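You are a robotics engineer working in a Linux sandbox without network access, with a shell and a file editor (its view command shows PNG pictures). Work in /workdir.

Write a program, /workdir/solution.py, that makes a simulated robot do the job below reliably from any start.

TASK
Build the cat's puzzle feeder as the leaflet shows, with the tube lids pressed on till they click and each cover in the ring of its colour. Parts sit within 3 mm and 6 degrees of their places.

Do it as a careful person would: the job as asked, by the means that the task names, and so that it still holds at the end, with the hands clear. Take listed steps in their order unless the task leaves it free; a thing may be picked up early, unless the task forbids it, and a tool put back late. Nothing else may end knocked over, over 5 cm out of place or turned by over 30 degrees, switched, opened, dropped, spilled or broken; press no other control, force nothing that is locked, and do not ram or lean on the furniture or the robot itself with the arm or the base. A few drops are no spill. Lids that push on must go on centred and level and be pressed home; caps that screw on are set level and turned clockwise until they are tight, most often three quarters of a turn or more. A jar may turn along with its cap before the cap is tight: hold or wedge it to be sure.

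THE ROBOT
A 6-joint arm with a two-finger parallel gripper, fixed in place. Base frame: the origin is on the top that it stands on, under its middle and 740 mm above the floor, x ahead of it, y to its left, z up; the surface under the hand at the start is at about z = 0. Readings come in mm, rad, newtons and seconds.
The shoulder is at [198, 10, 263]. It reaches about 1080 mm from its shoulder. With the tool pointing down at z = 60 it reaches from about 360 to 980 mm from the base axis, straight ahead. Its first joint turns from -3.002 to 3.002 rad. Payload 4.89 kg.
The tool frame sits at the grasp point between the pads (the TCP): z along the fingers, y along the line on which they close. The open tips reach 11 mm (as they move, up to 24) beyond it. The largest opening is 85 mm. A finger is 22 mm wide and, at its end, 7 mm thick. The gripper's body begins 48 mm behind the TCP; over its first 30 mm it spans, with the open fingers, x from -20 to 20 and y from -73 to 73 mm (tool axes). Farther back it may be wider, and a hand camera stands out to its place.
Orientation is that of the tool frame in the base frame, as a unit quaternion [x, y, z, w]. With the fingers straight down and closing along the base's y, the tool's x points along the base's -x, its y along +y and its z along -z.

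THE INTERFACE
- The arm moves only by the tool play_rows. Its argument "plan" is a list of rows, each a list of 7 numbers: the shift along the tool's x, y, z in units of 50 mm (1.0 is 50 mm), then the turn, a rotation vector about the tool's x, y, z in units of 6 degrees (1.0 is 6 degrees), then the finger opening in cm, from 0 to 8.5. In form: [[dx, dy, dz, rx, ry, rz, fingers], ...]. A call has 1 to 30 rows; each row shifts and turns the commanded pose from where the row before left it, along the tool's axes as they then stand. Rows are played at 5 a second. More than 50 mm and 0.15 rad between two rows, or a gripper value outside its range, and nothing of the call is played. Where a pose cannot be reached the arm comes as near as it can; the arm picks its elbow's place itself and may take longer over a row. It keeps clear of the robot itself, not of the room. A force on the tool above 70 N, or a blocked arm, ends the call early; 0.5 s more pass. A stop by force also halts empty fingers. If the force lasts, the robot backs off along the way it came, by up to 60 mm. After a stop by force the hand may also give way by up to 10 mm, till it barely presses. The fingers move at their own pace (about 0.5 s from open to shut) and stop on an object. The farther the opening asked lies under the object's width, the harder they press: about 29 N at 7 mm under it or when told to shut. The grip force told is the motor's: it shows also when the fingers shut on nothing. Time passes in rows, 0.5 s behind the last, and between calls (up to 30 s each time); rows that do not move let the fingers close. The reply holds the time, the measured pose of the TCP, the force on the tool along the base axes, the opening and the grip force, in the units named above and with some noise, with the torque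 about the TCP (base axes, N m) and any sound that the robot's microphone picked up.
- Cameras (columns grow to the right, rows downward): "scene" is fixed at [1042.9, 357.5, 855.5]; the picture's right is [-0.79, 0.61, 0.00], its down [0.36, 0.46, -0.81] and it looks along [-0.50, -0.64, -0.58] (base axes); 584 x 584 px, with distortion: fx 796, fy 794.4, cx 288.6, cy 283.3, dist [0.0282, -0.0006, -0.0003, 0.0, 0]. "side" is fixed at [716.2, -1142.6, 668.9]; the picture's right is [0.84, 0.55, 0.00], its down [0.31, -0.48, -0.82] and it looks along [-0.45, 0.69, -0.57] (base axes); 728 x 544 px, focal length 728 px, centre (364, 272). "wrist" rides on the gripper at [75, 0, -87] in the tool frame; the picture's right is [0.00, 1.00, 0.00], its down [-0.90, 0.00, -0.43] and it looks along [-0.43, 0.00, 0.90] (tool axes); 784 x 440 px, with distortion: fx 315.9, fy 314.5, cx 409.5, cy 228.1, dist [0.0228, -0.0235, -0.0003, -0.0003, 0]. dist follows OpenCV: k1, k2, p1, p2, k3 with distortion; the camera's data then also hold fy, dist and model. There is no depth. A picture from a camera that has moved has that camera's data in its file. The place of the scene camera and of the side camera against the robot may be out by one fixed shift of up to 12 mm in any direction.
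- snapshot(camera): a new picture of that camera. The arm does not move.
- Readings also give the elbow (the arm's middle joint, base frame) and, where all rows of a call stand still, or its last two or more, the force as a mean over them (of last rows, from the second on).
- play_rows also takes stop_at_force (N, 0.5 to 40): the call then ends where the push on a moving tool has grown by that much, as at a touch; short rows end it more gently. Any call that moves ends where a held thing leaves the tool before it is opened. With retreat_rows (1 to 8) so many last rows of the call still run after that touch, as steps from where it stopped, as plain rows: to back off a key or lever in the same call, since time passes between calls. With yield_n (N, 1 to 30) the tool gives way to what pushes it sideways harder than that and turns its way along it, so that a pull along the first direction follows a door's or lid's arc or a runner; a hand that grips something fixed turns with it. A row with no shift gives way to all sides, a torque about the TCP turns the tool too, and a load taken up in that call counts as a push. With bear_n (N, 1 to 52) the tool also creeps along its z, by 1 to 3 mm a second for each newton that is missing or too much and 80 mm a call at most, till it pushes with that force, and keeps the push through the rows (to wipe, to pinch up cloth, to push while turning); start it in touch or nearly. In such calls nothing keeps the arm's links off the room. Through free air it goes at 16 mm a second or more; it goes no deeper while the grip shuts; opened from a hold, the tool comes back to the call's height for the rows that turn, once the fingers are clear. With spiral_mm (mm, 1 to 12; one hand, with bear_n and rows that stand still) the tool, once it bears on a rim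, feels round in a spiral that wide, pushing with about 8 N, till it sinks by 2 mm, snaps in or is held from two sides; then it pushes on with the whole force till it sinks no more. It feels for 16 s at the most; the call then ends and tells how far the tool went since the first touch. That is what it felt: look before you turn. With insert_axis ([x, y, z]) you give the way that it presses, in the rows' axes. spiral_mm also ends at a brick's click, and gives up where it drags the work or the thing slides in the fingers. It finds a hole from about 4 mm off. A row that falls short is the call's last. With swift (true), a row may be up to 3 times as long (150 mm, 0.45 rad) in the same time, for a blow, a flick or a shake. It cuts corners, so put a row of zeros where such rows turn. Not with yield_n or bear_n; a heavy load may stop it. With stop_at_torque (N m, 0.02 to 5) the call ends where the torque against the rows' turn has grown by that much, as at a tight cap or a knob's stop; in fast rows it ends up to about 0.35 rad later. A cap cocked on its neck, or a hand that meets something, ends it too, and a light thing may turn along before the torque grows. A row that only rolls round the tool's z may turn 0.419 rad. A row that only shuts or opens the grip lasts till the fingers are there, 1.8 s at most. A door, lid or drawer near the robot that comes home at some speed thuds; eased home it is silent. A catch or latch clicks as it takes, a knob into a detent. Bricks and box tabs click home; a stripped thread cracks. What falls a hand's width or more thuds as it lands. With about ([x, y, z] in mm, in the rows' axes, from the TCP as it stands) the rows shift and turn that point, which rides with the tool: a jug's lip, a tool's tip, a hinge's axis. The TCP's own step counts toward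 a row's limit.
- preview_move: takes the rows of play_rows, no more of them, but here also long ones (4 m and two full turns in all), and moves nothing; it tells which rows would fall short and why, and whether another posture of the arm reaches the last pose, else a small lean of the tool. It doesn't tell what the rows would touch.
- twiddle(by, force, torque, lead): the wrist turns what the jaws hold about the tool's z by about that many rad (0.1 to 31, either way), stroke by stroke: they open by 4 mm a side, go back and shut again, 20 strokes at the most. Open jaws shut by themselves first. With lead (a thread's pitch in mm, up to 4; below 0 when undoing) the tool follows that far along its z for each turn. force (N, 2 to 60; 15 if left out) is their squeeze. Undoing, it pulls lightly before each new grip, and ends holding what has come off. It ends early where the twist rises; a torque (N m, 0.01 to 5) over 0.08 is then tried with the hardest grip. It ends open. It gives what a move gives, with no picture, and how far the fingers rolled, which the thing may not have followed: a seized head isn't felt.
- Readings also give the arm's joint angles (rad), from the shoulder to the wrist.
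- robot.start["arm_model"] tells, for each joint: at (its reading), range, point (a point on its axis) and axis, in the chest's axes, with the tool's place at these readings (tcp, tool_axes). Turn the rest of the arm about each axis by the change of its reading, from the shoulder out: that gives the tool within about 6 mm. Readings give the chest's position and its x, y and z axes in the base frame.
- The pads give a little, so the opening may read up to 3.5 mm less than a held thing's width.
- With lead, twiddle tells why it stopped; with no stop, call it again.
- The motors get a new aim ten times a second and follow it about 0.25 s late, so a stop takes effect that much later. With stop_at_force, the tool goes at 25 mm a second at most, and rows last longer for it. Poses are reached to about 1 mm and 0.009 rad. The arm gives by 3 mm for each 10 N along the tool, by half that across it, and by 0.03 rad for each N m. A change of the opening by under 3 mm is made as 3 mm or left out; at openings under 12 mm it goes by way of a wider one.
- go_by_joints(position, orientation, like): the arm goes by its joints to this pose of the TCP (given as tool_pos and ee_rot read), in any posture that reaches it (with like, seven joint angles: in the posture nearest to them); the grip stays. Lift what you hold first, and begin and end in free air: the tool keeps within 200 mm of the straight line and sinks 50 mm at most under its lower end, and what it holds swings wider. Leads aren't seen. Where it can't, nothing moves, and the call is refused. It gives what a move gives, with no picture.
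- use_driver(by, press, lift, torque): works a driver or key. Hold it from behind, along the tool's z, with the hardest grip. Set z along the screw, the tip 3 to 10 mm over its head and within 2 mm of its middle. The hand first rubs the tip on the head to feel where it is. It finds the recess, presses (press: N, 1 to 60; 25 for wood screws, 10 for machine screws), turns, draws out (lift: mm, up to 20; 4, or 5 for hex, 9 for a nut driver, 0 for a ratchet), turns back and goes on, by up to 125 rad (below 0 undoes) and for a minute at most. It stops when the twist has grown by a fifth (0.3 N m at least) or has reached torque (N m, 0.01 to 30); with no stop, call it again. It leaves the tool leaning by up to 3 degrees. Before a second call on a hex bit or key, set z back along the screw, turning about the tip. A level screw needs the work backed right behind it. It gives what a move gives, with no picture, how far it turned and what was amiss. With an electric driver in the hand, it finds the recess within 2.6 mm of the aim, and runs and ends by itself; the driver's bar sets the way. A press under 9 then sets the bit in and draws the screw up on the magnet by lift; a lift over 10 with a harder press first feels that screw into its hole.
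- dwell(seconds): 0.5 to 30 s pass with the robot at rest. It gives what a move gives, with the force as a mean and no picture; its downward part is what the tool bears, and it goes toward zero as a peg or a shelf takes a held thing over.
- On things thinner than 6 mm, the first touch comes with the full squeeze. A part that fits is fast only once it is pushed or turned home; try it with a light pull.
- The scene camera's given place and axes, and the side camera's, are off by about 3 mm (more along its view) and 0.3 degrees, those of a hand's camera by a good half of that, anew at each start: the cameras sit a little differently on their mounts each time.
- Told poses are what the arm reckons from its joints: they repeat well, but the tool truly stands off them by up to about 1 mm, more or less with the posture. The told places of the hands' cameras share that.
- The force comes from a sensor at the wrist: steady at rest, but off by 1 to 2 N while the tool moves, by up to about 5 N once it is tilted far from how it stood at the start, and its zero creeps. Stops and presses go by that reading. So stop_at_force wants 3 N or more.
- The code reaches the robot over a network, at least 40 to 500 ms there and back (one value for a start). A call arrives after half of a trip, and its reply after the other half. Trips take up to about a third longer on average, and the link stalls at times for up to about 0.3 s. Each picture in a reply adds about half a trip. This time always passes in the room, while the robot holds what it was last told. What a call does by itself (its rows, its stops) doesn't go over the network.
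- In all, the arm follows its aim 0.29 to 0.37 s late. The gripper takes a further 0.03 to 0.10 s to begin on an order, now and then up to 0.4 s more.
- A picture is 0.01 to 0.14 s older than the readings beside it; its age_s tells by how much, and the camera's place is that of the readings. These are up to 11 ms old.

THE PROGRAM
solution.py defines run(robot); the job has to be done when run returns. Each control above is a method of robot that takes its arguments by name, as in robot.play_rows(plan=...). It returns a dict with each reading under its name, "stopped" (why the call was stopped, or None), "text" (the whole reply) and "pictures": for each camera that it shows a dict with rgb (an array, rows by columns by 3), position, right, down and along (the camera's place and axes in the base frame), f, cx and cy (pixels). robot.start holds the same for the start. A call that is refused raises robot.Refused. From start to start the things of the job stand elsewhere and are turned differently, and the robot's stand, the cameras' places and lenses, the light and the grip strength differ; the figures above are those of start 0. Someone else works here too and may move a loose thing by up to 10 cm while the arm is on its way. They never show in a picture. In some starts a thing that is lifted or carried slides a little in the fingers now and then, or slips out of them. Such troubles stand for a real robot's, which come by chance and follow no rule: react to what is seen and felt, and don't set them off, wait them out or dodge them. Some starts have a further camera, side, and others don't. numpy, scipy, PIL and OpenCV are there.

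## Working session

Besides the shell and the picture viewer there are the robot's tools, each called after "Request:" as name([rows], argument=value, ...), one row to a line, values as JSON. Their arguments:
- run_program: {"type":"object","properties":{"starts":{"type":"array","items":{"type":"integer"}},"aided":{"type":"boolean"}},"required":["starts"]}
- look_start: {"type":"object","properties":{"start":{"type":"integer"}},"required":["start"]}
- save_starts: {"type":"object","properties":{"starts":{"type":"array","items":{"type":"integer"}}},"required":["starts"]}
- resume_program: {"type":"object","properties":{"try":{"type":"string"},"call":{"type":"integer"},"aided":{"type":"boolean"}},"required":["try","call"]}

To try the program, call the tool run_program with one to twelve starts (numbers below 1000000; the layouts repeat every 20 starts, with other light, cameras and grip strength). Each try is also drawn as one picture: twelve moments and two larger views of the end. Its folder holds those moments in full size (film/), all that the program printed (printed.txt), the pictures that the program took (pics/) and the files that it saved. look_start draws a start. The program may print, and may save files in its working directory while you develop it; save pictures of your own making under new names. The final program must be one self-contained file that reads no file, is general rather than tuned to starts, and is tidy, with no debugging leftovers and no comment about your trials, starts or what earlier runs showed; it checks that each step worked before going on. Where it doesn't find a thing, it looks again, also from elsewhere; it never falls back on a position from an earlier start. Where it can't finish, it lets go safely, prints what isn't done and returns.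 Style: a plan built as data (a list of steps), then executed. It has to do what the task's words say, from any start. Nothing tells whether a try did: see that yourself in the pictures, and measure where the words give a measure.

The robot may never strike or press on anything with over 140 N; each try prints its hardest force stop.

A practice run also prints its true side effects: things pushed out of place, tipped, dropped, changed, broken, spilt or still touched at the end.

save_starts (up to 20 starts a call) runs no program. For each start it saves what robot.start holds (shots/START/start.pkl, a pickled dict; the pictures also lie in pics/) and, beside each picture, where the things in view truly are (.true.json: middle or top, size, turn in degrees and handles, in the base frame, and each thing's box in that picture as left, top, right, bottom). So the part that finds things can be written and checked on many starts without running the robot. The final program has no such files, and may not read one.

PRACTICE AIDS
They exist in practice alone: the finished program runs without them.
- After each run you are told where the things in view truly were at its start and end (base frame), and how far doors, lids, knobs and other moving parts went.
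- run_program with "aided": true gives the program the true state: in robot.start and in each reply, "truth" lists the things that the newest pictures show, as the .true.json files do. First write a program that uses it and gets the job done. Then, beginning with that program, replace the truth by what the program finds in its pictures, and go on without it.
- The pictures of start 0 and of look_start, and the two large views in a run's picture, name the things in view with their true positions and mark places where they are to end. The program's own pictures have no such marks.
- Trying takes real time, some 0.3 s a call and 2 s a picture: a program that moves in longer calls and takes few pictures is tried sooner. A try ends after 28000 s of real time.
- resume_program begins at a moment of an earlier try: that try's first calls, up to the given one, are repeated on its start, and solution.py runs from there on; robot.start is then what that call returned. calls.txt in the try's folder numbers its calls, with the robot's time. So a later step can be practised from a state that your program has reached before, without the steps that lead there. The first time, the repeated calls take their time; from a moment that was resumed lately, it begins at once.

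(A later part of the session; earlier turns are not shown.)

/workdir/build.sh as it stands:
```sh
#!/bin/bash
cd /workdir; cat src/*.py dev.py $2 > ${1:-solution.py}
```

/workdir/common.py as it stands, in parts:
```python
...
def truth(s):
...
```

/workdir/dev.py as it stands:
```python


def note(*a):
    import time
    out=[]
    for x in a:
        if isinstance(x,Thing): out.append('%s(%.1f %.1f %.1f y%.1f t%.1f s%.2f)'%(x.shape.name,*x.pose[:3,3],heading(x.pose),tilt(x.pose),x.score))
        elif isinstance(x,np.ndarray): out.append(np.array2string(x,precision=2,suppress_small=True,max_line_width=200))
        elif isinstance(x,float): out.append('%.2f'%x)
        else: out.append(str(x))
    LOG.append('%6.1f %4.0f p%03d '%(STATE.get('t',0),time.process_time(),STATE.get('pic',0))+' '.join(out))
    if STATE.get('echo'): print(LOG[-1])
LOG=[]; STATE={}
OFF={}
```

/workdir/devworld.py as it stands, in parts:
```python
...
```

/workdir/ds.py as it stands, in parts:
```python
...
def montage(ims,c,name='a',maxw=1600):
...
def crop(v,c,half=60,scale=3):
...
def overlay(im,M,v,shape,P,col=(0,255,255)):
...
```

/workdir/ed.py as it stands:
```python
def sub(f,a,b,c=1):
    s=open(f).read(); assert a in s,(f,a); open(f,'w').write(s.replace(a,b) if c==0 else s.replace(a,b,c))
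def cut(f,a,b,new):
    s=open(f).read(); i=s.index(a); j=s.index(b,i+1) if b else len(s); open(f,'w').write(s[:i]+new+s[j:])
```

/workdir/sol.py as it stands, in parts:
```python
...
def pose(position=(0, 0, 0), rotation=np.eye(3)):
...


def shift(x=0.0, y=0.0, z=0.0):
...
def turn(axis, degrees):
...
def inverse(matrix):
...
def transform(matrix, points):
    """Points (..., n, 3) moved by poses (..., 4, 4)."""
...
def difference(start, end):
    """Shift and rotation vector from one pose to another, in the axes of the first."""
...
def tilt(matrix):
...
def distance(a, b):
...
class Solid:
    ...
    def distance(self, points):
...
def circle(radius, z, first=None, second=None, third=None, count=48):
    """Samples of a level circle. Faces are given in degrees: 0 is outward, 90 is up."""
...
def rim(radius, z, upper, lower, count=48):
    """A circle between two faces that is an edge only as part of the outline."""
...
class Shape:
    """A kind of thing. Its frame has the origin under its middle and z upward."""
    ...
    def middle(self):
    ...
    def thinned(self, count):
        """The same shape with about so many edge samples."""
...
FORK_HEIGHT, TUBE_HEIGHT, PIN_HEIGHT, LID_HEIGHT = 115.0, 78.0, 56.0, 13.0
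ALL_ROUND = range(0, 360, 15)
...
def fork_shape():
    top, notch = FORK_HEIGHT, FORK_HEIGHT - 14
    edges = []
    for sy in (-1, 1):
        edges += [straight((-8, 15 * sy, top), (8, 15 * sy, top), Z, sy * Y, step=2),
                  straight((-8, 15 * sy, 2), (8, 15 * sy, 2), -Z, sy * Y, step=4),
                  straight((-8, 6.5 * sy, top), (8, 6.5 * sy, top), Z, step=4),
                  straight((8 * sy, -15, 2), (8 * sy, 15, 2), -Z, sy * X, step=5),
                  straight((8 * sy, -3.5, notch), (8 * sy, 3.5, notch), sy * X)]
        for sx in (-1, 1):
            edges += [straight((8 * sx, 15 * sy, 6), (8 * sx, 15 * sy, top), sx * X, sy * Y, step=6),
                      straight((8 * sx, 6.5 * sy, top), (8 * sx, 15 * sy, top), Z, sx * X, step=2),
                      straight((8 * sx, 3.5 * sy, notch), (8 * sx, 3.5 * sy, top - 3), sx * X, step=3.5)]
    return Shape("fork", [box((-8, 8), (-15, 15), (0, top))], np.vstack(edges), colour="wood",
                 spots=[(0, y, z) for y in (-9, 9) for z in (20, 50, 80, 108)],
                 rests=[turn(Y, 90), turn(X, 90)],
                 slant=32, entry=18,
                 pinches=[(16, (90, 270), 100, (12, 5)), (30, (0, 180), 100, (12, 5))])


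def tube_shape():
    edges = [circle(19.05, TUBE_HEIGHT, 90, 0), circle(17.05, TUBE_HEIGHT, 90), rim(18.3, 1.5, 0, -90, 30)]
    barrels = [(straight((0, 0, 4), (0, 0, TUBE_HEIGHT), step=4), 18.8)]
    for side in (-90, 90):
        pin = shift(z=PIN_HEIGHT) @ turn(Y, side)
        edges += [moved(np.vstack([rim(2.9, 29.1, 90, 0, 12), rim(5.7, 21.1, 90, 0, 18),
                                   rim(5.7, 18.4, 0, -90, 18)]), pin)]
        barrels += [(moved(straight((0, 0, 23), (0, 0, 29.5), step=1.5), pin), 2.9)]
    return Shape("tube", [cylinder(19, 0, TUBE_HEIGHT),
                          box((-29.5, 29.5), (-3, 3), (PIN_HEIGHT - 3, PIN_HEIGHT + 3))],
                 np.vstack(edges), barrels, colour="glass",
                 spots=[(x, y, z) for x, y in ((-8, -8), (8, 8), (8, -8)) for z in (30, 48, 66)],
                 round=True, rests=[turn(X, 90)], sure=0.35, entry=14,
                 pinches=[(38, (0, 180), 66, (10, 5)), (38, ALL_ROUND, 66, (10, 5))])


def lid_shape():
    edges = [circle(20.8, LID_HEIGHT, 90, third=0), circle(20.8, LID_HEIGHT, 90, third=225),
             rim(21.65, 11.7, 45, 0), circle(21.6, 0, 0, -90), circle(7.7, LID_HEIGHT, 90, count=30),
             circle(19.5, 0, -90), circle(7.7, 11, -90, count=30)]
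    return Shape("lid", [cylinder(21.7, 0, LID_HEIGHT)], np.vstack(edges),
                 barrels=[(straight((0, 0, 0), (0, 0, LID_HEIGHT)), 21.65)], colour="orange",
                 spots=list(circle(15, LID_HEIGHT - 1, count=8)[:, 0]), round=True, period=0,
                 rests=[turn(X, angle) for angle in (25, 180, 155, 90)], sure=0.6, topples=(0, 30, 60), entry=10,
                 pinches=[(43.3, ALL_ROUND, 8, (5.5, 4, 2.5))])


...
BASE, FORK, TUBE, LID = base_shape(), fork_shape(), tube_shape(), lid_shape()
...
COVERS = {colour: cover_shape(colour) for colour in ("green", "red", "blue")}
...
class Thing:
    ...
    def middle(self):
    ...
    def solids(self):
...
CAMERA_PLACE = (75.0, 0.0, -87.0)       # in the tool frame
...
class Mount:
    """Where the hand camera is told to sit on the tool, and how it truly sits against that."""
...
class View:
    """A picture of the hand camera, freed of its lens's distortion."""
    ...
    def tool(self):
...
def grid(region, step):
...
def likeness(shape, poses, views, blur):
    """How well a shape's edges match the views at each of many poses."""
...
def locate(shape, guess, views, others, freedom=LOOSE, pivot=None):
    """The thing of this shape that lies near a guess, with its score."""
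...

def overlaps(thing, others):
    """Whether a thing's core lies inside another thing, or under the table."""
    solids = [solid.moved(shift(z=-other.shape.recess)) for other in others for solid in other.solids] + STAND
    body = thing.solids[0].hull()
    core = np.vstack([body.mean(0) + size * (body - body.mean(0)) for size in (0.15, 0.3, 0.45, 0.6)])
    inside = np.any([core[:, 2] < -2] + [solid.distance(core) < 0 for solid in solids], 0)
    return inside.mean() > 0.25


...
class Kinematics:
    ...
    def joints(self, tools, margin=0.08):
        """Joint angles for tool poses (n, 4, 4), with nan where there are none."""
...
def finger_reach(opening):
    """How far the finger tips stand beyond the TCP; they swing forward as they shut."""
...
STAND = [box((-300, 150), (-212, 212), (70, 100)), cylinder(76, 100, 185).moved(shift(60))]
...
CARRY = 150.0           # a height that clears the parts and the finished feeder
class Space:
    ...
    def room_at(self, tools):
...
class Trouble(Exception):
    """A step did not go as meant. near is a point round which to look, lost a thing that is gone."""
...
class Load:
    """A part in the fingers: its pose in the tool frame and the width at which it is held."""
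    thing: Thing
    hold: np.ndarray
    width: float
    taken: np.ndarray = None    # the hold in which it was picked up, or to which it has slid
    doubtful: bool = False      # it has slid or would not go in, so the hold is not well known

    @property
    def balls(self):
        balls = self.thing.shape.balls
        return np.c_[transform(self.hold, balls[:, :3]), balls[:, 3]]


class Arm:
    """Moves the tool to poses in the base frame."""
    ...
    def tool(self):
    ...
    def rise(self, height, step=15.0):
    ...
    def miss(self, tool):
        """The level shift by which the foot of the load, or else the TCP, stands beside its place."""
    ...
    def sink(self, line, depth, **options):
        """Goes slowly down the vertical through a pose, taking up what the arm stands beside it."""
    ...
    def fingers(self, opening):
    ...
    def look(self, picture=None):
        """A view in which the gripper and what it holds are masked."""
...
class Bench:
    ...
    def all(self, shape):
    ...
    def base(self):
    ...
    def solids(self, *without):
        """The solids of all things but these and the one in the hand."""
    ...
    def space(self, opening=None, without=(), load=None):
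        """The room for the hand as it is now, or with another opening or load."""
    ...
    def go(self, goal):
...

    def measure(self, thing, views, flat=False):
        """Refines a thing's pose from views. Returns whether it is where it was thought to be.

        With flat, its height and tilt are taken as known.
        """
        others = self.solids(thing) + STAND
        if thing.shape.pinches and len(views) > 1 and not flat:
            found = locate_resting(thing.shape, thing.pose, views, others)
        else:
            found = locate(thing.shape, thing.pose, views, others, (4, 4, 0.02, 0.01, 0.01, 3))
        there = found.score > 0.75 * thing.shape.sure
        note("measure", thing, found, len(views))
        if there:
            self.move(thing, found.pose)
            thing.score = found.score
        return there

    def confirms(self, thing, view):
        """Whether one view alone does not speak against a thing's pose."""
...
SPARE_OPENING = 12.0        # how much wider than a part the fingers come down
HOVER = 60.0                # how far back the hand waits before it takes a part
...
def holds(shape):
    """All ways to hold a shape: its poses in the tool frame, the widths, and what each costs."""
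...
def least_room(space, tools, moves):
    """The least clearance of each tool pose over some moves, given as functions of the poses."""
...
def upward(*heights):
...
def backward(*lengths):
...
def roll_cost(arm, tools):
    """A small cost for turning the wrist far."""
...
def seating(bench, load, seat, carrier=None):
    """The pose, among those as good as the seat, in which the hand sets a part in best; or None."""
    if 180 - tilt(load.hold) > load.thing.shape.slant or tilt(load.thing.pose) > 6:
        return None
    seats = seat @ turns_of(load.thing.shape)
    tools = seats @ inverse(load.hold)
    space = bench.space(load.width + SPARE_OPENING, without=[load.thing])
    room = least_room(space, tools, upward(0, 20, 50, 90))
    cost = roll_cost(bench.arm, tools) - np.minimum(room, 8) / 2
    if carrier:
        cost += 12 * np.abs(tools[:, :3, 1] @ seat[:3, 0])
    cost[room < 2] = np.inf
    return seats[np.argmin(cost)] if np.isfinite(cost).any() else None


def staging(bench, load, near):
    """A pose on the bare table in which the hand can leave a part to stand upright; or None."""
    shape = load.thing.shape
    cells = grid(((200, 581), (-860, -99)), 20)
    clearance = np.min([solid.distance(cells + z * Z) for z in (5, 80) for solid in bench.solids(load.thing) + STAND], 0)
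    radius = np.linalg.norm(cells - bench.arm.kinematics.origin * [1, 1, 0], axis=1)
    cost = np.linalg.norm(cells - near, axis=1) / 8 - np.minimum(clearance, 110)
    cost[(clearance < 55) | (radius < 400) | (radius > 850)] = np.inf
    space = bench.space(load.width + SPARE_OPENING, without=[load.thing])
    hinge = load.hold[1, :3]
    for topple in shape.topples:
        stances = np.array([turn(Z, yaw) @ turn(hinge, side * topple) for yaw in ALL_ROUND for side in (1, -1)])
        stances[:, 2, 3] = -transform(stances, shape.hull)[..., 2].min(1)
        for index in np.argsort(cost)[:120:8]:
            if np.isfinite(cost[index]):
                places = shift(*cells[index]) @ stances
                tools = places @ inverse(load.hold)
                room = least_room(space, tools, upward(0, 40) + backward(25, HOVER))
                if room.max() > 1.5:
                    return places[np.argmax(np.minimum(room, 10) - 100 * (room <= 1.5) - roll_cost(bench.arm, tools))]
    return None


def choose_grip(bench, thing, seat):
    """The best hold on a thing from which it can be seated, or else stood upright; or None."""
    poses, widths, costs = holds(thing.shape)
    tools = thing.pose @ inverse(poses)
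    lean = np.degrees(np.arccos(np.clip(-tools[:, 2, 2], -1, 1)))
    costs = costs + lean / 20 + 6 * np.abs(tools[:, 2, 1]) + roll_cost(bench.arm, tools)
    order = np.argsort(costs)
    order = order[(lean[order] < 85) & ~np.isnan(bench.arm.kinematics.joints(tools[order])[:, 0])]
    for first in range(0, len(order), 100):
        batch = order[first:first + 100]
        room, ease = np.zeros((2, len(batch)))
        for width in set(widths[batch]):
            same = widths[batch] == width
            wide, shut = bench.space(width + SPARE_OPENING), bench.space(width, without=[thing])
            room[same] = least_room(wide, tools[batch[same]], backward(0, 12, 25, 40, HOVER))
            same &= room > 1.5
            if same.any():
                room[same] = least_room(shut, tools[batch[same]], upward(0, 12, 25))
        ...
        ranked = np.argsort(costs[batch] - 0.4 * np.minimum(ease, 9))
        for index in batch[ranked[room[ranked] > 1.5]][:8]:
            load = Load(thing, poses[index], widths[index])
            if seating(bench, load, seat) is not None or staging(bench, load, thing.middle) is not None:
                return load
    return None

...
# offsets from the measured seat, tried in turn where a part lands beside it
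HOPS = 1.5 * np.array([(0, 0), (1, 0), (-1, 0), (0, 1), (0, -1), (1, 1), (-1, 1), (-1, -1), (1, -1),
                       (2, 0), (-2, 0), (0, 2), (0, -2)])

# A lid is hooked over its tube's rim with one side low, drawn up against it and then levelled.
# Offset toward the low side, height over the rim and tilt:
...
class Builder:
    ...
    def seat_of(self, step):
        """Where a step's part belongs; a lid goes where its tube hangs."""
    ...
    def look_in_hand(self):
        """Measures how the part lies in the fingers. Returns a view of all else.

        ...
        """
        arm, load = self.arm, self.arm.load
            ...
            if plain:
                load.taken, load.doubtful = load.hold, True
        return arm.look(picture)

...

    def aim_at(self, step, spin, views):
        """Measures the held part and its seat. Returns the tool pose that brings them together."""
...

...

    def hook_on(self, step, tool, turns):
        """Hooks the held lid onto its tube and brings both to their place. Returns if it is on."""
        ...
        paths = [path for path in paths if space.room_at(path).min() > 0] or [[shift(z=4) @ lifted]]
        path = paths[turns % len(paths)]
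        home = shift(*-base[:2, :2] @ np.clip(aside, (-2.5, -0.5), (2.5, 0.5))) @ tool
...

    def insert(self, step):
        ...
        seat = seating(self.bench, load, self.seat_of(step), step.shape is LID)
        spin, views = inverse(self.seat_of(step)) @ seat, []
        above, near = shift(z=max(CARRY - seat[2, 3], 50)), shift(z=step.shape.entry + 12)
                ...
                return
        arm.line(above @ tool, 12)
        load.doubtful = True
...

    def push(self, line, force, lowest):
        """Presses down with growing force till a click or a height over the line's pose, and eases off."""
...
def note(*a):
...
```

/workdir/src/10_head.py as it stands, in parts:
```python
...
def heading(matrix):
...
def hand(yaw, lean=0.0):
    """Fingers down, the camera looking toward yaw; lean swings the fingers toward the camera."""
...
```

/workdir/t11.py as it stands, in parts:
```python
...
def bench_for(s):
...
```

```bash
cd /workdir; export OMP_NUM_THREADS=1 OPENBLAS_NUM_THREADS=1; cat > e5.py <<'E'
from ed import *
sub('src/20_shapes.py','edges = [circle(19.05, TUBE_HEIGHT, 90, 0), circle(17.05, TUBE_HEIGHT, 90), rim(18.3, 1.5, 0, -90, 30)]','edges = [circle(19.2, TUBE_HEIGHT, 90, 0), circle(17.2, TUBE_HEIGHT, 90), rim(18.5, 1.5, 0, -90, 30)]')
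cut('src/20_shapes.py','''    edges = [circle(20.8, LID_HEIGHT, 90, third=0)''','''    return Shape("lid"''','''    """Its rim is rounded and looks different in each light, so only its outline and its hole count."""
    edges = [circle(20.8, LID_HEIGHT, 90, third=225), rim(21.65, 11.7, 45, 0), circle(21.6, 0, 0, -90),
             circle(19.5, 0, -90)]
    for upper, lower, up in ((LID_HEIGHT, 11, 90), (11, LID_HEIGHT, -90)):
        edges += [circle(7.7, upper, up, third=0, count=30), circle(7.7, lower, 180, third=up, count=30)]
''')
sub('src/45_find.py','''def overlaps(''','''def locate_held(shape, guess, view, width):
    """A part in the fingers: near a guess, unless it has plainly slid or swung away from there."""
    pinch, freedom = view.tool @ shift(z=finger_reach(width) - 8), (3, 0.3, 3, 0.3, 2, 2)
    near = locate(shape, guess, [view], [], freedom, pinch)
    moves = np.array([shift(x, 0, z) for x in range(-12, 13, 2) for z in range(-8, 25, 2)])
    swings = np.array([turn(Y, angle) for angle in range(-30, 31, 2)])
    guesses = pinch @ (moves[:, None] @ swings).reshape(-1, 4, 4) @ inverse(pinch) @ guess
    guesses = guesses[np.argsort(-likeness(shape.thinned(90), guesses, [view], 2.0))[:3]]
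    far = max((locate(shape, guess, [view], [], freedom, pinch) for guess in guesses), key=lambda found: found.score)
    return far if far.score > near.score + 0.06 else near


def overlaps(''')
cut('src/80_build.py','''        """Measures how the part lies in the fingers.''','''        return arm.look(picture)''','''        """Measures how the part lies in the fingers. Returns a view of all else."""
        arm, load = self.arm, self.arm.load
        shape, picture = load.thing.shape, arm.picture()
        view = View(picture, arm.mount, arm.width)
        found = locate_held(shape, view.tool @ load.hold, view, load.width)
        if found.score > 0.5 * shape.sure:
            load.hold = inverse(view.tool) @ found.pose
        pinch = shift(z=finger_reach(load.width) - 8)
        slid = difference(pinch, load.hold @ inverse(load.taken) @ pinch)
        load.doubtful |= np.linalg.norm(slid[:3]) > 5 or np.linalg.norm(slid[3:5]) > np.radians(9)
        note("in hand", found.score, "SLID" if load.doubtful else "", slid[:3], np.degrees(slid[3:]))
''')
sub('src/60_arm.py','''    taken: np.ndarray = None    # the hold in which it was picked up, or to which it has slid
    doubtful: bool = False      # it has slid or would not go in, so the hold is not well known''','''    taken: np.ndarray = None    # the hold in which it was picked up
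    doubtful: bool = False      # it has slid far or would not go in, and wants a new grip''')
E
python3 e5.py; ./build.sh sol.py; cat > t30.py <<'E'
from t29 import *
for kind in sys.argv[1:]:
    E=[]
    for d in D:
        if kind not in d['name']: continue
        s=sh[d['name']]; v=View(d['pic'],Mount(*d['mount']),d['width']); held=v.tool@d['taken']; R=v.tool[:3,:3]
        b=locate_held(s,held,v,d['width'])
        E.append(np.r_[R.T@(b.middle-d['true']),tilt(b.pose)-d['tilt'],b.score])
        if abs(E[-1][:3]).max()>1.4 or abs(E[-1][3])>3: print(d['key'],E[-1].round(1))
    e=np.array(E); print(kind,len(e),'median',np.median(e,0).round(2),'std',e.std(0).round(2),'min score %.2f'%e[:,4].min())
E
(python3 t30.py lid cover > tmp/o1.txt 2>&1 & python3 t30.py fork tube > tmp/o2.txt 2>&1; wait); tail -n 12 tmp/o1.txt tmp/o2.txt
```

```text
==> tmp/o1.txt <==
(18, 1, 70) [ 1.5 -0.4  0.1  0.8  0.7]
(18, 5, 82) [-2.6 -0.3 10.8  7.5  0.7]
lid 82 median [ 0.24  0.05 -0.16  0.39  0.72] std [0.5  0.46 1.26 0.99 0.08] min score 0.47
cover 18 median [-0.17 -0.07  0.4   0.26  0.51] std [0.33 0.2  0.34 0.38 0.07] min score 0.38

==> tmp/o2.txt <==
(18, 0, 34) [ 0.1 -0.  -2.6  0.8  0.7]
(18, 4, 39) [ 0.7 -0.1 -1.5  0.5  0.7]
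fork 74 median [-0.06 -0.02 -0.03  0.21  0.67] std [0.38 0.45 0.49 0.15 0.05] min score 0.53
(18, 0, 60) [ 0.   0.3 -1.5  0.7  0.4]
(18, 0, 61) [-1.5  0.5  0.7  1.1  0.4]
(18, 1, 58) [-1.7  0.9  1.3  0.1  0.5]
(18, 3, 72) [-0.2  0.4 -1.6  0.6  0.6]
tube 60 median [ 0.24  0.18 -0.2   0.55  0.54] std [0.53 0.43 0.47 0.34 0.05] min score 0.43
```

```bash
cd /workdir; export OMP_NUM_THREADS=1 OPENBLAS_NUM_THREADS=1; sed -i 's/mount=Mount(inverse(tool)@camera_pose(st\[.pictures.\]\[.wrist.\]))/mount=Mount(inverse(tool)@camera_pose(st["pictures"]["wrist"]))/' ds.py; (python3 t5.py 1 2 5 7 9 > tmp/o1.txt 2>&1 & python3 t5.py 10 12 13 17 > tmp/o2.txt 2>&1; wait); cat tmp/o1.txt tmp/o2.txt | grep " lid \| tube \|MISS" | sed 's/\[.*//' | cut -c1-150
```

```text
1 lid 3.0s 0.85(2mm y0 t1) 0.76(1mm y0 t2) 0.70(1mm y0 t-2) 
1 tube 36.3s 0.52(2mm y-1 t2) 0.43(1mm y-1 t3) 0.42(2mm y0 t1) 
2 lid 3.0s 0.73(2mm y0 t1) 0.70(2mm y0 t-3) 0.69(2mm y0 t-9) 
2 tube 34.4s 0.45(1mm y-1 t3) 0.44(1mm y-52 t1) 0.44(1mm y-2 t3) 
5 lid 2.6s 0.86(3mm y0 t1) 0.83(3mm y0 t1) 0.64(4mm y0 t-1) 
5 tube 32.0s 0.54(3mm y-0 t2) 0.53(4mm y-1 t2) 0.49(3mm y-1 t1) 
7 lid 2.7s 0.86(2mm y0 t1) 0.81(2mm y0 t1) 0.71(1mm y0 t2) 
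7 tube 33.2s 0.45(2mm y0 t2) 0.43(1mm y74 t2) 0.37(2mm y-56 t2) 
9 lid 2.4s 0.83(2mm y0 t1) 0.82(1mm y0 t0) 0.78(2mm y0 t-0) 
9 tube 31.2s 0.53(1mm y-1 t1) 0.51(2mm y-0 t1) 0.46(2mm y-1 t0) 
10 lid 2.9s 0.84(2mm y0 t1) 0.80(2mm y0 t0) 0.80(2mm y0 t1) 
10 tube 35.9s 0.51(3mm y-1 t2) 0.48(3mm y-1 t2) 0.47(3mm y-0 t1) 
12 lid 2.8s 0.88(2mm y0 t1) 0.84(1mm y0 t0) 0.84(1mm y0 t1) 
12 tube 35.1s 0.54(2mm y-0 t2) 0.52(2mm y-80 t2) 0.51(2mm y0 t2) 
13 lid 2.5s 0.82(3mm y0 t1) 0.68(1mm y0 t3) 0.68(3mm y0 t-8) 
13 tube 34.0s 0.45(2mm y-0 t1) 0.44(2mm y-0 t1) 0.43(3mm y-62 t1) 
17 lid 2.7s 0.86(3mm y0 t1) 0.81(4mm y0 t0) 0.80(3mm y0 t1) 
17 tube 82.5s 0.50(3mm y-1 t2) 0.48(3mm y-1 t3) 0.35(5mm y1 t0) 
```

```bash
cd /workdir; export OMP_NUM_THREADS=1 OPENBLAS_NUM_THREADS=1; cat > t31.py <<'E'
from t29 import *
ims=[]
for key in [(18,5,82),(18,1,82),(18,0,61)]:
    d=[d for d in D if d['key']==key][0]; s=sh[d['name']]; v=View(d['pic'],Mount(*d['mount']),d['width']); held=v.tool@d['taken']
    pinch=v.tool @ shift(z=finger_reach(d['width']) - 8)
    a=locate(s,held,[v],[],(3, 0.3, 3, 0.3, 2, 2),pinch); b=locate_held(s,held,v,d['width']); print(a.score,b.score,v.tool[:3,:3].T@(a.middle-d['true']))
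    im,M=crop(v,a.middle,90,3); im=im.clip(0,255).astype(np.uint8).copy(); overlay(im,M,v,s,a.pose); overlay(im,M,v,s,b.pose,(255,0,255)); ims.append(im)
montage(ims,3)
E
python3 t31.py
```

```text
0.585800211853471 0.703940231693539 [ 0.13 -0.31  0.38]
0.5631475852815977 0.5631475852815977 [0.42 0.56 0.75]
0.43211579297030756 0.43211579297030756 [-1.46  0.55  0.72]
```

View /workdir/tmp/a.png

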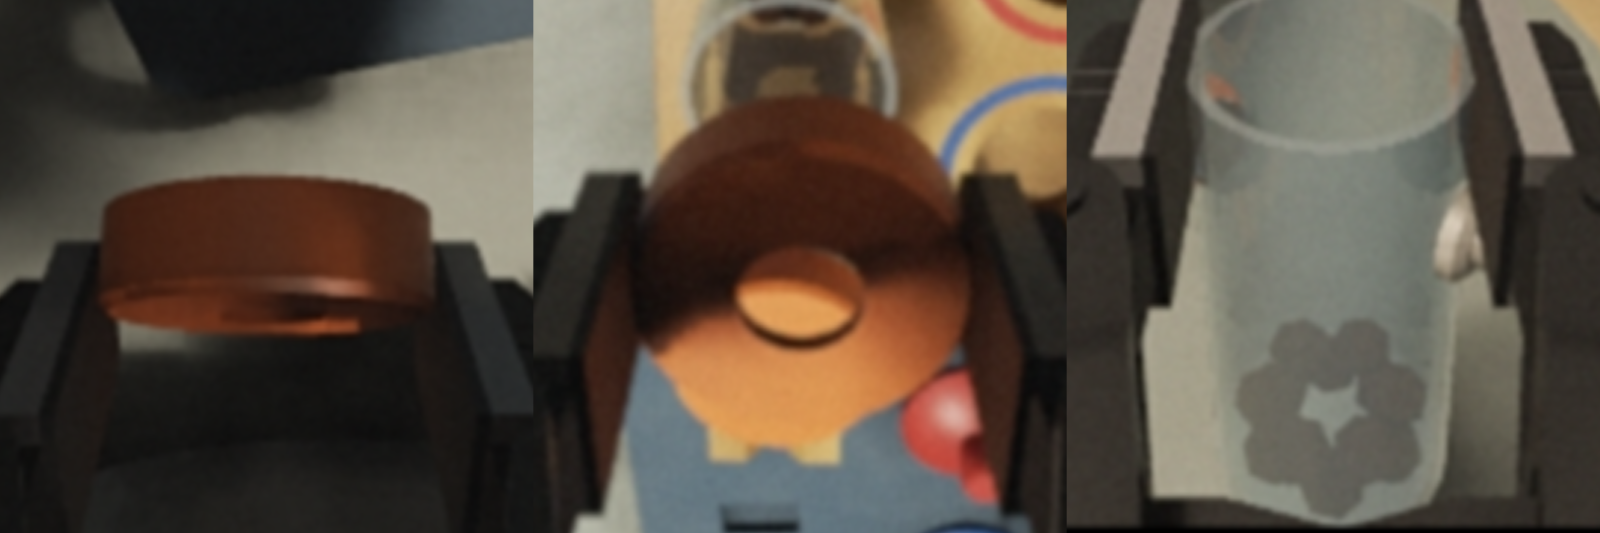

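```bash
cd /workdir; cat t11.py devworld.py; python3 - <<'E'
from common import truth
import json
for s in range(20):
    T=truth(s)
    T=T if isinstance(T,list) else T.get('things',T)
    print(s,[(t['name'][:12],t.get('tilt'),[round(x) for x in t['centre']]) for t in T if t.get('tilt',0)>3 and 'leaf' not in t['name'] and 'shirt' not in t['name']])
E
```

```text
from ds import *
from common import load as loadstart
from feas import alltruth
import sys,time
class R: pass
def bench_for(s):
    r=R(); r.start=loadstart(s); arm=Arm(r); b=Bench(arm); b.things=things_from(alltruth(s)); return b
if __name__=='__main__':
  for s in map(int,sys.argv[1:]):
    b=bench_for(s); B=b.base.pose; out=[]; t0=time.time()
    seats={FORK:[B@shift(x,y,6) for x,y in SLOTS],TUBE:[B@shift(x,40,54) for x in (-62,0,62)],LID:[B@shift(x,40,122) for x in (-62,0,62)]}
    for c,w in zip(('blue','red','green'),WELLS): seats[COVERS[c]]=[B@shift(*w,17)]
    for sh,S in seats.items():
        for seat in S:
            for t in sorted([t for t in b.all(sh) if not t.placed],key=lambda t:distance(t.pose,seat)):
                L=choose_grip(b,t,seat)
                if L: break
            else: out.append('NONE %s %s'%(sh.name,t.pose[:3,3])); t.pose=seat; t.placed=True; continue
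            tool=t.pose@inverse(L.hold); lean=180-tilt(tool); rel=180-tilt(L.hold)
            w=b.space(L.width+12).way(b.arm.aim if b.arm.aim[2,3]>300 else shift(z=100)@b.arm.aim,tool@shift(z=-HOVER))
            direct=seating(b,L,seat) is not None
            if lean>1 or not direct or w is None: out.append('%s(%d,%d) lean%d rel%d %s%s'%(sh.name,*t.pose[:2,3],lean,rel,'direct' if direct else 'stage',' NOWAY' if w is None else ''))
            t.pose=seat; t.placed=True; b.arm.aim=shift(z=300)@B@hand(0)
    print(s,'%.0fs'%(time.time()-t0),'; '.join(out),flush=True)
def things_from(truth):
    out=[]
    for t in truth:
        n=t['name']
        if 'size' not in t:
            out.append(Thing(Shape('cloth',[cylinder(100,0,50),cylinder(60,0,110)],np.zeros((0,5,3))),shift(*t['centre'][:2]))); continue
        sh={'puzzle feeder base':BASE,'bamboo fork':FORK,'treat tube':TUBE,'tube lid':LID,'puzzle feeder leaflet':LEAFLET}.get(n) or (BOARD if 'board' in n else COVERS[n.split()[0]])
        P=shift(*t['centre'])@turn(Z,t['yaw'])
        if t['tilt']>60: P=P@turn(X,90)
        P=P@shift(z=-t['size'][2]/2)
        if t['tilt']==0: P[2,3]=t['foot_top_z'][0]
        out.append(Thing(sh,P))
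    return out
0 [('tube lid', 26, [410, -66, 15])]
1 [('tube lid', 31, [440, -253, 17])]
2 [('tube lid', 28, [452, -374, 16]), ('tube lid', 28, [323, -156, 16])]
3 []
4 []
5 [('tube lid', 23, [250, -50, 15])]
6 [('green well c', 7, [268, -735, 22]), ('tube lid', 25, [373, -127, 15])]
7 []
8 [('tube lid', 17, [484, -320, 13])]
9 [('tube lid', 24, [377, -11, 15])]
10 []
11 []
12 []
13 [('blue well co', 7, [231, -917, 22]), ('tube lid', 29, [441, -179, 16])]
14 [('tube lid', 25, [473, -298, 15])]
15 [('tube lid', 23, [346, -24, 15])]
16 [('tube lid', 22, [395, -110, 14])]
17 [('treat tube', 90, [192, -252, 19]), ('tube lid', 18, [432, -82, 13])]
18 [('tube lid', 26, [471, -297, 15])]
19 [('tube lid', 26, [425, -389, 15]), ('tube lid', 25, [246, -340, 15])]
```

```bash
cd /workdir; export OMP_NUM_THREADS=1 OPENBLAS_NUM_THREADS=1; cat > e5.py <<'E'
from ed import *
sub('src/45_find.py','''    guesses = guesses[np.argsort(-likeness(shape.thinned(90), guesses, [view], 2.0))[:3]]
    far''','''    ends = transform(inverse(view.tool) @ guesses, np.outer([0, 2], shape.middle))
    guesses = guesses[ends[..., 2].min(1) < finger_reach(width) + 1]
    guesses = guesses[np.argsort(-likeness(shape.thinned(90), guesses, [view], 2.0))[:3]]
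    far''')
sub('src/45_find.py','''key=lambda found: found.score)
    return far if''','''key=lambda found: found.score, default=near)
    return far if''')
sub('src/20_shapes.py','''pinches=[(38, (0, 180), 66, (10, 5)), (38, ALL_ROUND, 66, (10, 5))])''','''pinches=[(38, (0, 180), 66, (10, 5)), (38, ALL_ROUND, 66, (10, 5)),
                          (38, range(0, 360, 30), 36, (10, 5))])''')
cut('src/80_build.py','HOPS = 1.5','# A lid is hooked','''HOPS = 1.3 * np.array([(0, 0), (1, 0), (-1, 0), (0, 1), (0, -1), (2, 0), (-2, 0)])

''')
cut('src/80_build.py','    def aim_at(','    def hook_on','''    def aim_at(self, step, spin):
        """Measures the held part and its seat. Returns the tool pose that brings them together."""
        arm, bench = self.arm, self.bench
        view = self.look_in_hand()
        carrier = step.needs[0].part if step.shape is LID else bench.base
        there = bench.measure(carrier, [view]) or bench.confirms(carrier, view)
        if arm.load.doubtful or not there:
            arm.rise(max(CARRY - (arm.aim @ arm.load.hold)[2, 3], 20))
            if there:
                raise Trouble(f"the {step.shape.name} has slid in the fingers")
            raise Trouble(f"the {carrier.shape.name} has moved", carrier.middle)
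        return self.seat_of(step) @ spin @ inverse(arm.load.hold)

    def feel_in(self, step, tool, attempt):
        """Lowers the held part, a little aside after a miss. Returns whether it is in."""
        arm, entry = self.arm, step.shape.entry
        line = shift(*tool[:2, :2] @ HOPS[attempt]) @ tool
        arm.line(shift(z=entry + 4) @ line, 8)
        arm.sink(line, entry + 7, stop_at_force=4)
        note("lower", HOPS[attempt], arm.tool[:3, 3] - line[:3, 3], np.array(arm.reading["ft_force"]))
        if 1.5 < arm.tool[2, 3] - tool[2, 3] < entry - 1:
            self.push(line, 8, 0.5)
        short = arm.tool[2, 3] - tool[2, 3]
        if short < 0.45 * entry:
            return True
        arm.rise(max(entry + 6 - short, 4))
        return False

''')
sub('src/80_build.py','def hook_on(self, step, tool, turns)','def hook_on(self, step, tool, attempt)')
sub('src/80_build.py','paths[turns % len(paths)]','paths[attempt % len(paths)]')
cut('src/80_build.py','        spin, views = inverse(','        arm.line(above @ tool, 12)','''        spin = inverse(self.seat_of(step)) @ seat
        above, near = shift(z=max(CARRY - seat[2, 3], 50)), shift(z=step.shape.entry + 12)
        self.bench.go(above @ seat @ inverse(load.hold))
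        tool = self.aim_at(step, spin)
        arm.line(above @ tool)
        arm.clicked = False
        put_in, attempts = (self.hook_on, 4) if step.shape is LID else (self.feel_in, len(HOPS))
        for attempt in range(attempts):
            if arm.line(near @ tool, 5, **({} if attempt else {"stop_at_force": 5})):
                break
            tool = self.aim_at(step, spin)
            if put_in(step, tool, attempt):
                return
''')
sub('src/70_bench.py','''    def measure(self, thing, views, flat=False):
        """Refines a thing's pose from views. Returns whether it is where it was thought to be.

        With flat, its height and tilt are taken as known.
''','''    def measure(self, thing, views):
        """Refines a thing's pose from views. Returns whether it is where it was thought to be.

        Height and tilt are taken as known for the large things, and where there is but one view.
''')
sub('src/70_bench.py',' and len(views) > 1 and not flat:',' and len(views) > 1:')
E
python3 e5.py; ./build.sh sol.py; cat > t32.py <<'E'
from t11 import *
rng=np.random.default_rng(int(sys.argv[1]))
cases={'tube':(TUBE,turn(X,90)),'tubepin':(TUBE,turn(X,90)@turn(Z,35)),'fork flat':(FORK,turn(Y,90)),'fork edge':(FORK,turn(X,90)),'cover':(COVERS['red'],turn(X,122)),'lid over':(LID,turn(X,180)),'lid edge':(LID,turn(X,90)),'cover over':(COVERS['red'],turn(X,180))}
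for name in sys.argv[2:]:
    sh,rest=cases[name]; out=[]; t0=time.time()
    for k in range(12):
        b=bench_for(int(rng.integers(20))); B=b.base.pose
        t=b.all(sh)[0]
        while True:
            P=shift(rng.uniform(170,600),rng.uniform(-950,-100))@turn(Z,rng.uniform(0,360))@rest@shift(*-sh.middle); P[2,3]-=transform(P,sh.hull)[:,2].min(); t.pose=P
            if min(s.distance(transform(P,sh.hull)).min() for s in b.solids(t)+STAND)>8: break
        L=choose_grip(b,t,B@shift(0,40,54))
        out.append('(%d,%d)'%(*t.middle[:2],)+('NONE' if L is None else 'l%d r%d'%(180-tilt(t.pose@inverse(L.hold)),180-tilt(L.hold))))
    print(name,'%.0fs'%(time.time()-t0),*out,flush=True)
E
(timeout 500 python3 t32.py 1 tube "fork flat" "fork edge" tubepin > tmp/o1.txt 2>&1 & timeout 500 python3 t32.py 2 cover "lid over" "lid edge" > tmp/o2.txt 2>&1; wait); cat tmp/o1.txt tmp/o2.txt; python3 t11.py 17
```

```text
tube 5s (578,-827)NONE (494,-492)l14 r74 (492,-711)l21 r74 (591,-132)l0 r89 (391,-851)l21 r74 (503,-428)l0 r89 (205,-223)NONE (546,-548)l14 r74 (565,-247)l0 r89 (524,-810)l14 r74 (467,-798)l0 r89 (542,-412)l0 r89
fork flat 1s (403,-783)l7 r82 (274,-731)l7 r82 (482,-639)l0 r89 (328,-856)NONE (587,-291)l59 r30 (496,-442)l7 r82 (385,-884)NONE (507,-699)l0 r89 (485,-790)l0 r89 (589,-418)l0 r89 (256,-110)NONE (491,-573)l0 r89
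fork edge 1s (516,-414)l7 r82 (510,-435)l0 r89 (278,-886)NONE (432,-921)NONE (415,-815)l0 r89 (478,-715)l7 r82 (512,-379)l59 r30 (573,-930)NONE (210,-440)l59 r30 (488,-396)l7 r82 (335,-933)NONE (550,-680)l0 r89
tubepin 6s (196,-870)l4 r89 (350,-880)NONE (209,-413)l9 r82 (183,-263)l24 r67 (180,-894)NONE (494,-894)NONE (192,-770)NONE (593,-947)NONE (445,-910)NONE (204,-718)l4 r89 (490,-842)l4 r89 (527,-798)l33 r67
cover 3s (411,-822)l13 r120 (457,-590)l24 r97 (503,-679)l2 r120 (214,-778)l2 r120 (535,-402)l2 r120 (499,-603)l24 r97 (178,-241)l2 r120 (584,-757)l24 r97 (507,-939)NONE (174,-246)l2 r120 (592,-571)l2 r120 (191,-618)l2 r120
lid over 47s (542,-275)NONE (589,-427)NONE (436,-622)NONE (510,-604)NONE (586,-912)NONE (171,-179)NONE (469,-876)NONE (553,-744)NONE (562,-323)NONE (218,-783)NONE (584,-938)NONE (482,-178)NONE
lid edge 2s (272,-885)l0 r89 (188,-355)l0 r90 (322,-788)NONE (248,-270)l0 r89 (588,-656)l0 r89 (553,-137)l0 r90 (584,-110)l0 r90 (198,-806)NONE (234,-912)NONE (574,-424)l0 r90 (238,-797)l7 r97 (523,-561)l15 r105
17 2s fork(305,-865) lean0 rel0 direct NOWAY; fork(171,-875) lean0 rel0 direct NOWAY; fork(139,-931) lean15 rel14 direct NOWAY; tube(325,-320) lean0 rel0 direct NOWAY; tube(221,-277) lean15 rel89 stage NOWAY; tube(324,-232) lean0 rel0 direct NOWAY; lid(485,-416) lean0 rel0 direct NOWAY; lid(400,-294) lean0 rel0 direct NOWAY; lid(432,-82) lean0 rel0 direct NOWAY; blue cover(503,-767) lean0 rel0 direct NOWAY; red cover(389,-750) lean0 rel0 direct NOWAY; green cover(535,-913) lean29 rel30 direct NOWAY
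```

```bash
cd /workdir; export OMP_NUM_THREADS=1 OPENBLAS_NUM_THREADS=1; python3 t11.py 16 18 | cut -c1-300; cat > t33.py <<'E'
from t11 import *
b=bench_for(17); sp=b.space(50); B=b.base.pose
print(B[:3,3],heading(B),b.arm.aim[:3,3],sp.room_at([b.arm.aim,shift(z=300)@B@hand(0),pose((325,-320,150))@hand(0)]), b.arm.kinematics.joints(np.array([b.arm.aim,shift(z=300)@B@hand(0)])))
print([(t.shape.name,t.pose[:2,3].round()) for t in b.things if not t.shape.pinches])
E
python3 t33.py
```

```text
16 2s tube(239,-201) lean7 rel7 direct; lid(395,-110) lean7 rel7 direct; green cover(160,-930) lean15 rel14 direct
18 1s fork(473,-967) lean52 rel52 stage; green cover(203,-994) lean22 rel22 direct
[ 316. -552.    0.] 101.0 [  75.8 -536.8  342.4] [   35.54 -1000.      35.51] [[-1.79  0.1   1.74  1.84  1.57 -1.79]
 [  nan   nan   nan   nan   nan   nan]]
[('base', array([ 316., -552.])), ('leaflet', array([  48., -573.])), ('board', array([ 362., -232.]))]
```

```bash
cd /workdir; export OMP_NUM_THREADS=1 OPENBLAS_NUM_THREADS=1; cat > t33.py <<'E'
from t11 import *
b=bench_for(3); B=b.base.pose; sh=FORK; t=b.all(sh)[0]
for xy in [(328,-900),(520,-880),(580,-930)]:
  for yaw in range(0,360,60):
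    P=shift(*xy)@turn(Z,yaw)@turn(Y,90)@shift(*-sh.middle); P[2,3]-=transform(P,sh.hull)[:,2].min(); t.pose=P
    gap=min(s.distance(transform(P,sh.hull)).min() for s in b.solids(t)+STAND)
    poses,widths,costs=holds(sh); tools=P@inverse(poses); lean=np.degrees(np.arccos(np.clip(-tools[:,2,2],-1,1)))
    ok=(lean<85)&~np.isnan(b.arm.kinematics.joints(tools)[:,0]); room=b.space(42).room_at(tools[ok])
    L=choose_grip(b,t,B@shift(0,40,54))
    print(xy,yaw,'gap %.0f'%gap,'reach',ok.sum(),'room',(room>1.5).sum(),L and '%d'%(180-tilt(L.hold)))
E
python3 t33.py
```

```text
(328, -900) 0 gap 65 reach 72 room 6 None
(328, -900) 60 gap 31 reach 144 room 0 None
(328, -900) 120 gap 20 reach 132 room 0 None
(328, -900) 180 gap 65 reach 108 room 12 82
(328, -900) 240 gap 31 reach 92 room 3 None
(328, -900) 300 gap 20 reach 104 room 3 None
(520, -880) 0 gap 95 reach 0 room 0 None
(520, -880) 60 gap 42 reach 52 room 8 59
(520, -880) 120 gap 44 reach 92 room 15 82
(520, -880) 180 gap 95 reach 58 room 4 52
(520, -880) 240 gap 42 reach 0 room 0 None
(520, -880) 300 gap 44 reach 42 room 0 None
(580, -930) 0 gap 133 reach 0 room 0 None
(580, -930) 60 gap 111 reach 0 room 0 None
(580, -930) 120 gap 97 reach 46 room 1 59
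(580, -930) 180 gap 133 reach 0 room 0 None
(580, -930) 240 gap 111 reach 0 room 0 None
(580, -930) 300 gap 97 reach 0 room 0 None
```

```bash
cd /workdir; export OMP_NUM_THREADS=1 OPENBLAS_NUM_THREADS=1; cat > e5.py <<'E'
from ed import *
sub('src/20_shapes.py','pinches=[(43.3, ALL_ROUND, 8, (5.5, 4, 2.5))]','pinches=[(43.3, ALL_ROUND, 8, (5.5, 4, 2.5)), (43.3, range(0, 360, 30), 4, (4, 2.5))]')
sub('src/20_shapes.py','pinches=[(16, (90, 270), 100, (12, 5)), (30, (0, 180), 100, (12, 5))])','''pinches=[(width, yaws, height, (12, 5)) for height in (100, 62, 20)
                          for width, yaws in ((16, (90, 270)), (30, (0, 180)))])''')
cut('src/75_grip.py','def staging(','def choose_grip','''def staging(bench, load, near):
    """A pose on the bare table in which the hand can leave a part; or None.

    The part is to stand or fall upright there. Failing that, one that lay out of easy reach is laid nearer.
    """
    shape, shoulder = load.thing.shape, bench.arm.kinematics.origin[:2]
    cells = grid(((200, 581), (-860, -99)), 20)
    others = bench.solids(load.thing) + STAND
    clearance = np.min([solid.distance(cells + z * Z) for z in (5, 80) for solid in others], 0)
    awkward = np.abs(np.linalg.norm(cells[:, :2] - shoulder, axis=1) - 610)
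    cost = np.linalg.norm(cells - near, axis=1) / 8 - np.minimum(clearance, 110)
    space = bench.space(load.width + SPARE_OPENING, without=[load.thing])
    ways = [([turn(load.hold[1, :3], side * topple) for side in {1, -1 if topple else 1}], 220)
            for topple in shape.topples]
    if abs(np.linalg.norm(load.thing.middle[:2] - shoulder) - 610) > 170:
        ways.append(([pose(rotation=load.thing.pose[:3, :3]) @ shift(*-shape.middle)], 130))
    for attitudes, limit in ways:
        stances = np.array([turn(Z, yaw) @ attitude for yaw in ALL_ROUND for attitude in attitudes])
        stances[:, 2, 3] -= transform(stances, shape.hull)[..., 2].min(1)
        order = np.argsort(cost)
        for cell in cells[order[(clearance[order] > 55) & (awkward[order] < limit)][:200:10]]:
            places = shift(*cell) @ stances
            tools = places @ inverse(load.hold)
            room = least_room(space, tools, upward(0, 40) + backward(25, HOVER))
            if room.max() > 1.5:
                return places[np.argmax(np.minimum(room, 10) - 100 * (room <= 1.5) - roll_cost(bench.arm, tools))]
    return None


''')
sub('src/75_grip.py','''    if 180 - tilt(load.hold) > load.thing.shape.slant or tilt(load.thing.pose) > 6:''','''    if 180 - tilt(load.hold) > load.thing.shape.slant or tilt(load.thing.pose) > 6:''')
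sub('t32.py',"else 'l%d r%d'%(180-tilt(t.pose@inverse(L.hold)),180-tilt(L.hold))","else 'l%d r%d t%d'%(180-tilt(t.pose@inverse(L.hold)),180-tilt(L.hold),tilt(staging(b,L,t.middle)))")
E
python3 e5.py; ./build.sh sol.py; (timeout 550 python3 t32.py 1 tube "fork flat" "fork edge" tubepin > tmp/o1.txt 2>&1 & timeout 550 python3 t32.py 2 cover "lid over" "lid edge" > tmp/o2.txt 2>&1; wait); cat tmp/o1.txt tmp/o2.txt
```

```text
tube 1s (578,-827)l22 r112 t89 (494,-492)l14 r74 t0 (492,-711)l0 r90 t89 (591,-132)l0 r89 t0 (391,-851)l0 r90 t89 (503,-428)l0 r89 t0 (205,-223)l37 r127 t89 (546,-548)l14 r74 t0 (565,-247)l0 r89 t0 (524,-810)l7 r82 t89 (467,-798)l0 r90 t89 (542,-412)l0 r89 t0
fork flat 1s (403,-783)l0 r90 t89 (274,-731)l7 r82 t0 (482,-639)l0 r89 t0 (328,-856)l7 r97 t89 (587,-291)l59 r30 t0 (496,-442)l7 r82 t0 (385,-884)l22 r67 t89 (507,-699)l0 r89 t0 (485,-790)l0 r89 t0 (589,-418)l0 r89 t0 (256,-110)l22 r67 t0 (491,-573)l0 r89 t0
fork edge 1s (516,-414)l7 r82 t0 (510,-435)l0 r89 t0 (278,-886)l7 r97 t89 (432,-921)l30 r120 t89 (415,-815)l7 r97 t89 (478,-715)l0 r90 t89 (512,-379)l59 r30 t0 (573,-930)l30 r120 t89 (210,-440)l59 r30 t0 (488,-396)l7 r82 t0 (335,-933)l30 r120 t89 (550,-680)l0 r89 t0
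tubepin 1s (196,-870)l5 r90 t89 (350,-880)NONE (209,-413)l9 r82 t0 (183,-263)l24 r67 t0 (180,-894)l12 r97 t89 (494,-894)l24 r112 t89 (192,-770)l24 r90 t89 (593,-947)NONE (445,-910)l23 r112 t89 (204,-718)l4 r89 t0 (490,-842)l4 r89 t0 (527,-798)l21 r97 t89
cover 3s (411,-822)l2 r120 t122 (457,-590)l24 r97 t35 (503,-679)l2 r120 t34 (214,-778)l2 r120 t34 (535,-402)l2 r120 t34 (499,-603)l24 r97 t34 (178,-241)l2 r120 t122 (584,-757)l24 r97 t20 (507,-939)NONE (174,-246)l2 r120 t122 (592,-571)l2 r120 t122 (191,-618)l2 r120 t34
lid over 100s (542,-275)l67 r112 t59 (589,-427)l52 r127 t59 (436,-622)NONE (510,-604)NONE (586,-912)l45 r134 t180 (171,-179)l30 r150 t180 (469,-876)l15 r165 t180 (553,-744)l0 r180 t180 (562,-323)l67 r112 t60 (218,-783)l0 r180 t179 (584,-938)NONE (482,-178)l67 r112 t59
lid edge 3s (272,-885)l0 r89 t29 (188,-355)l0 r90 t59 (322,-788)NONE (248,-270)l0 r89 t29 (588,-656)l0 r89 t29 (553,-137)l0 r90 t59 (584,-110)l0 r90 t59 (198,-806)NONE (234,-912)NONE (574,-424)l0 r90 t59 (238,-797)l7 r97 t59 (523,-561)l15 r105 t59
```

```bash
cd /workdir; export OMP_NUM_THREADS=1 OPENBLAS_NUM_THREADS=1; cat > e5.py <<'E'
from ed import *
sub('src/75_grip.py','''        for index in batch[ranked[room[ranked] > 1.5]][:8]:
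            load = Load(thing, poses[index], widths[index])
            if seating(bench, load, seat) is not None or staging(bench, load, thing.middle) is not None:
                return load
''','''        for index in batch[ranked[room[ranked] > 1.5]]:
            load, kind = Load(thing, poses[index], widths[index]), tuple(poses[index][:3, 2:].round(2).ravel())
            if seating(bench, load, seat) is not None:
                return load
            if kind not in hopeless and staging(bench, load, thing.middle) is not None:
                return load
            hopeless.add(kind)
''')
sub('src/75_grip.py','''    for first in range(0, len(order), 100):''','''    hopeless = set()
    for first in range(0, len(order), 100):''')
sub('src/75_grip.py','[:200:10]]','[:200:20]]')
E
python3 e5.py; ./build.sh sol.py; (timeout 550 python3 t32.py 1 "lid over" > tmp/o1.txt 2>&1 & timeout 550 python3 t32.py 2 cover "lid edge" tube > tmp/o2.txt 2>&1; wait); cat tmp/o1.txt tmp/o2.txt; ./build.sh solution.py devrun.py
```

```text
lid over 21s (578,-827)l15 r165 t180 (494,-492)l67 r112 t60 (492,-711)l0 r180 t179 (591,-132)l67 r112 t59 (289,-813)l7 r172 t180 (391,-851)l0 r180 t180 (281,-236)l0 r180 t180 (522,-369)l67 r112 t59 (537,-217)l52 r127 t59 (516,-130)l67 r112 t59 (554,-590)l52 r127 t60 (180,-377)l0 r180 t180
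cover 2s (411,-822)l2 r120 t122 (457,-590)l24 r97 t35 (503,-679)l2 r120 t34 (214,-778)l2 r120 t122 (535,-402)l2 r120 t34 (499,-603)l24 r97 t34 (178,-241)l2 r120 t122 (584,-757)l24 r97 t20 (507,-939)NONE (174,-246)l2 r120 t122 (592,-571)l2 r120 t122 (191,-618)l2 r120 t34
lid edge 2s (542,-275)l0 r90 t59 (589,-427)l0 r90 t59 (436,-622)l44 r45 t29 (515,-249)l0 r90 t59 (258,-730)l14 r74 t29 (521,-850)l15 r105 t59 (469,-876)l14 r74 t29 (553,-744)l0 r90 t59 (487,-123)l37 r52 t29 (562,-323)l0 r89 t29 (254,-894)l0 r89 t29 (584,-938)NONE
tube 1s (560,-720)l0 r89 t0 (188,-355)l0 r90 t89 (175,-191)l29 r60 t0 (426,-109)l0 r89 t0 (189,-420)l0 r89 t0 (435,-815)l0 r90 t89 (487,-796)l0 r90 t89 (194,-307)l0 r89 t0 (263,-931)l15 r90 t89 (554,-693)l0 r89 t0 (368,-748)l14 r74 t0 (579,-290)l14 r74 t0
```

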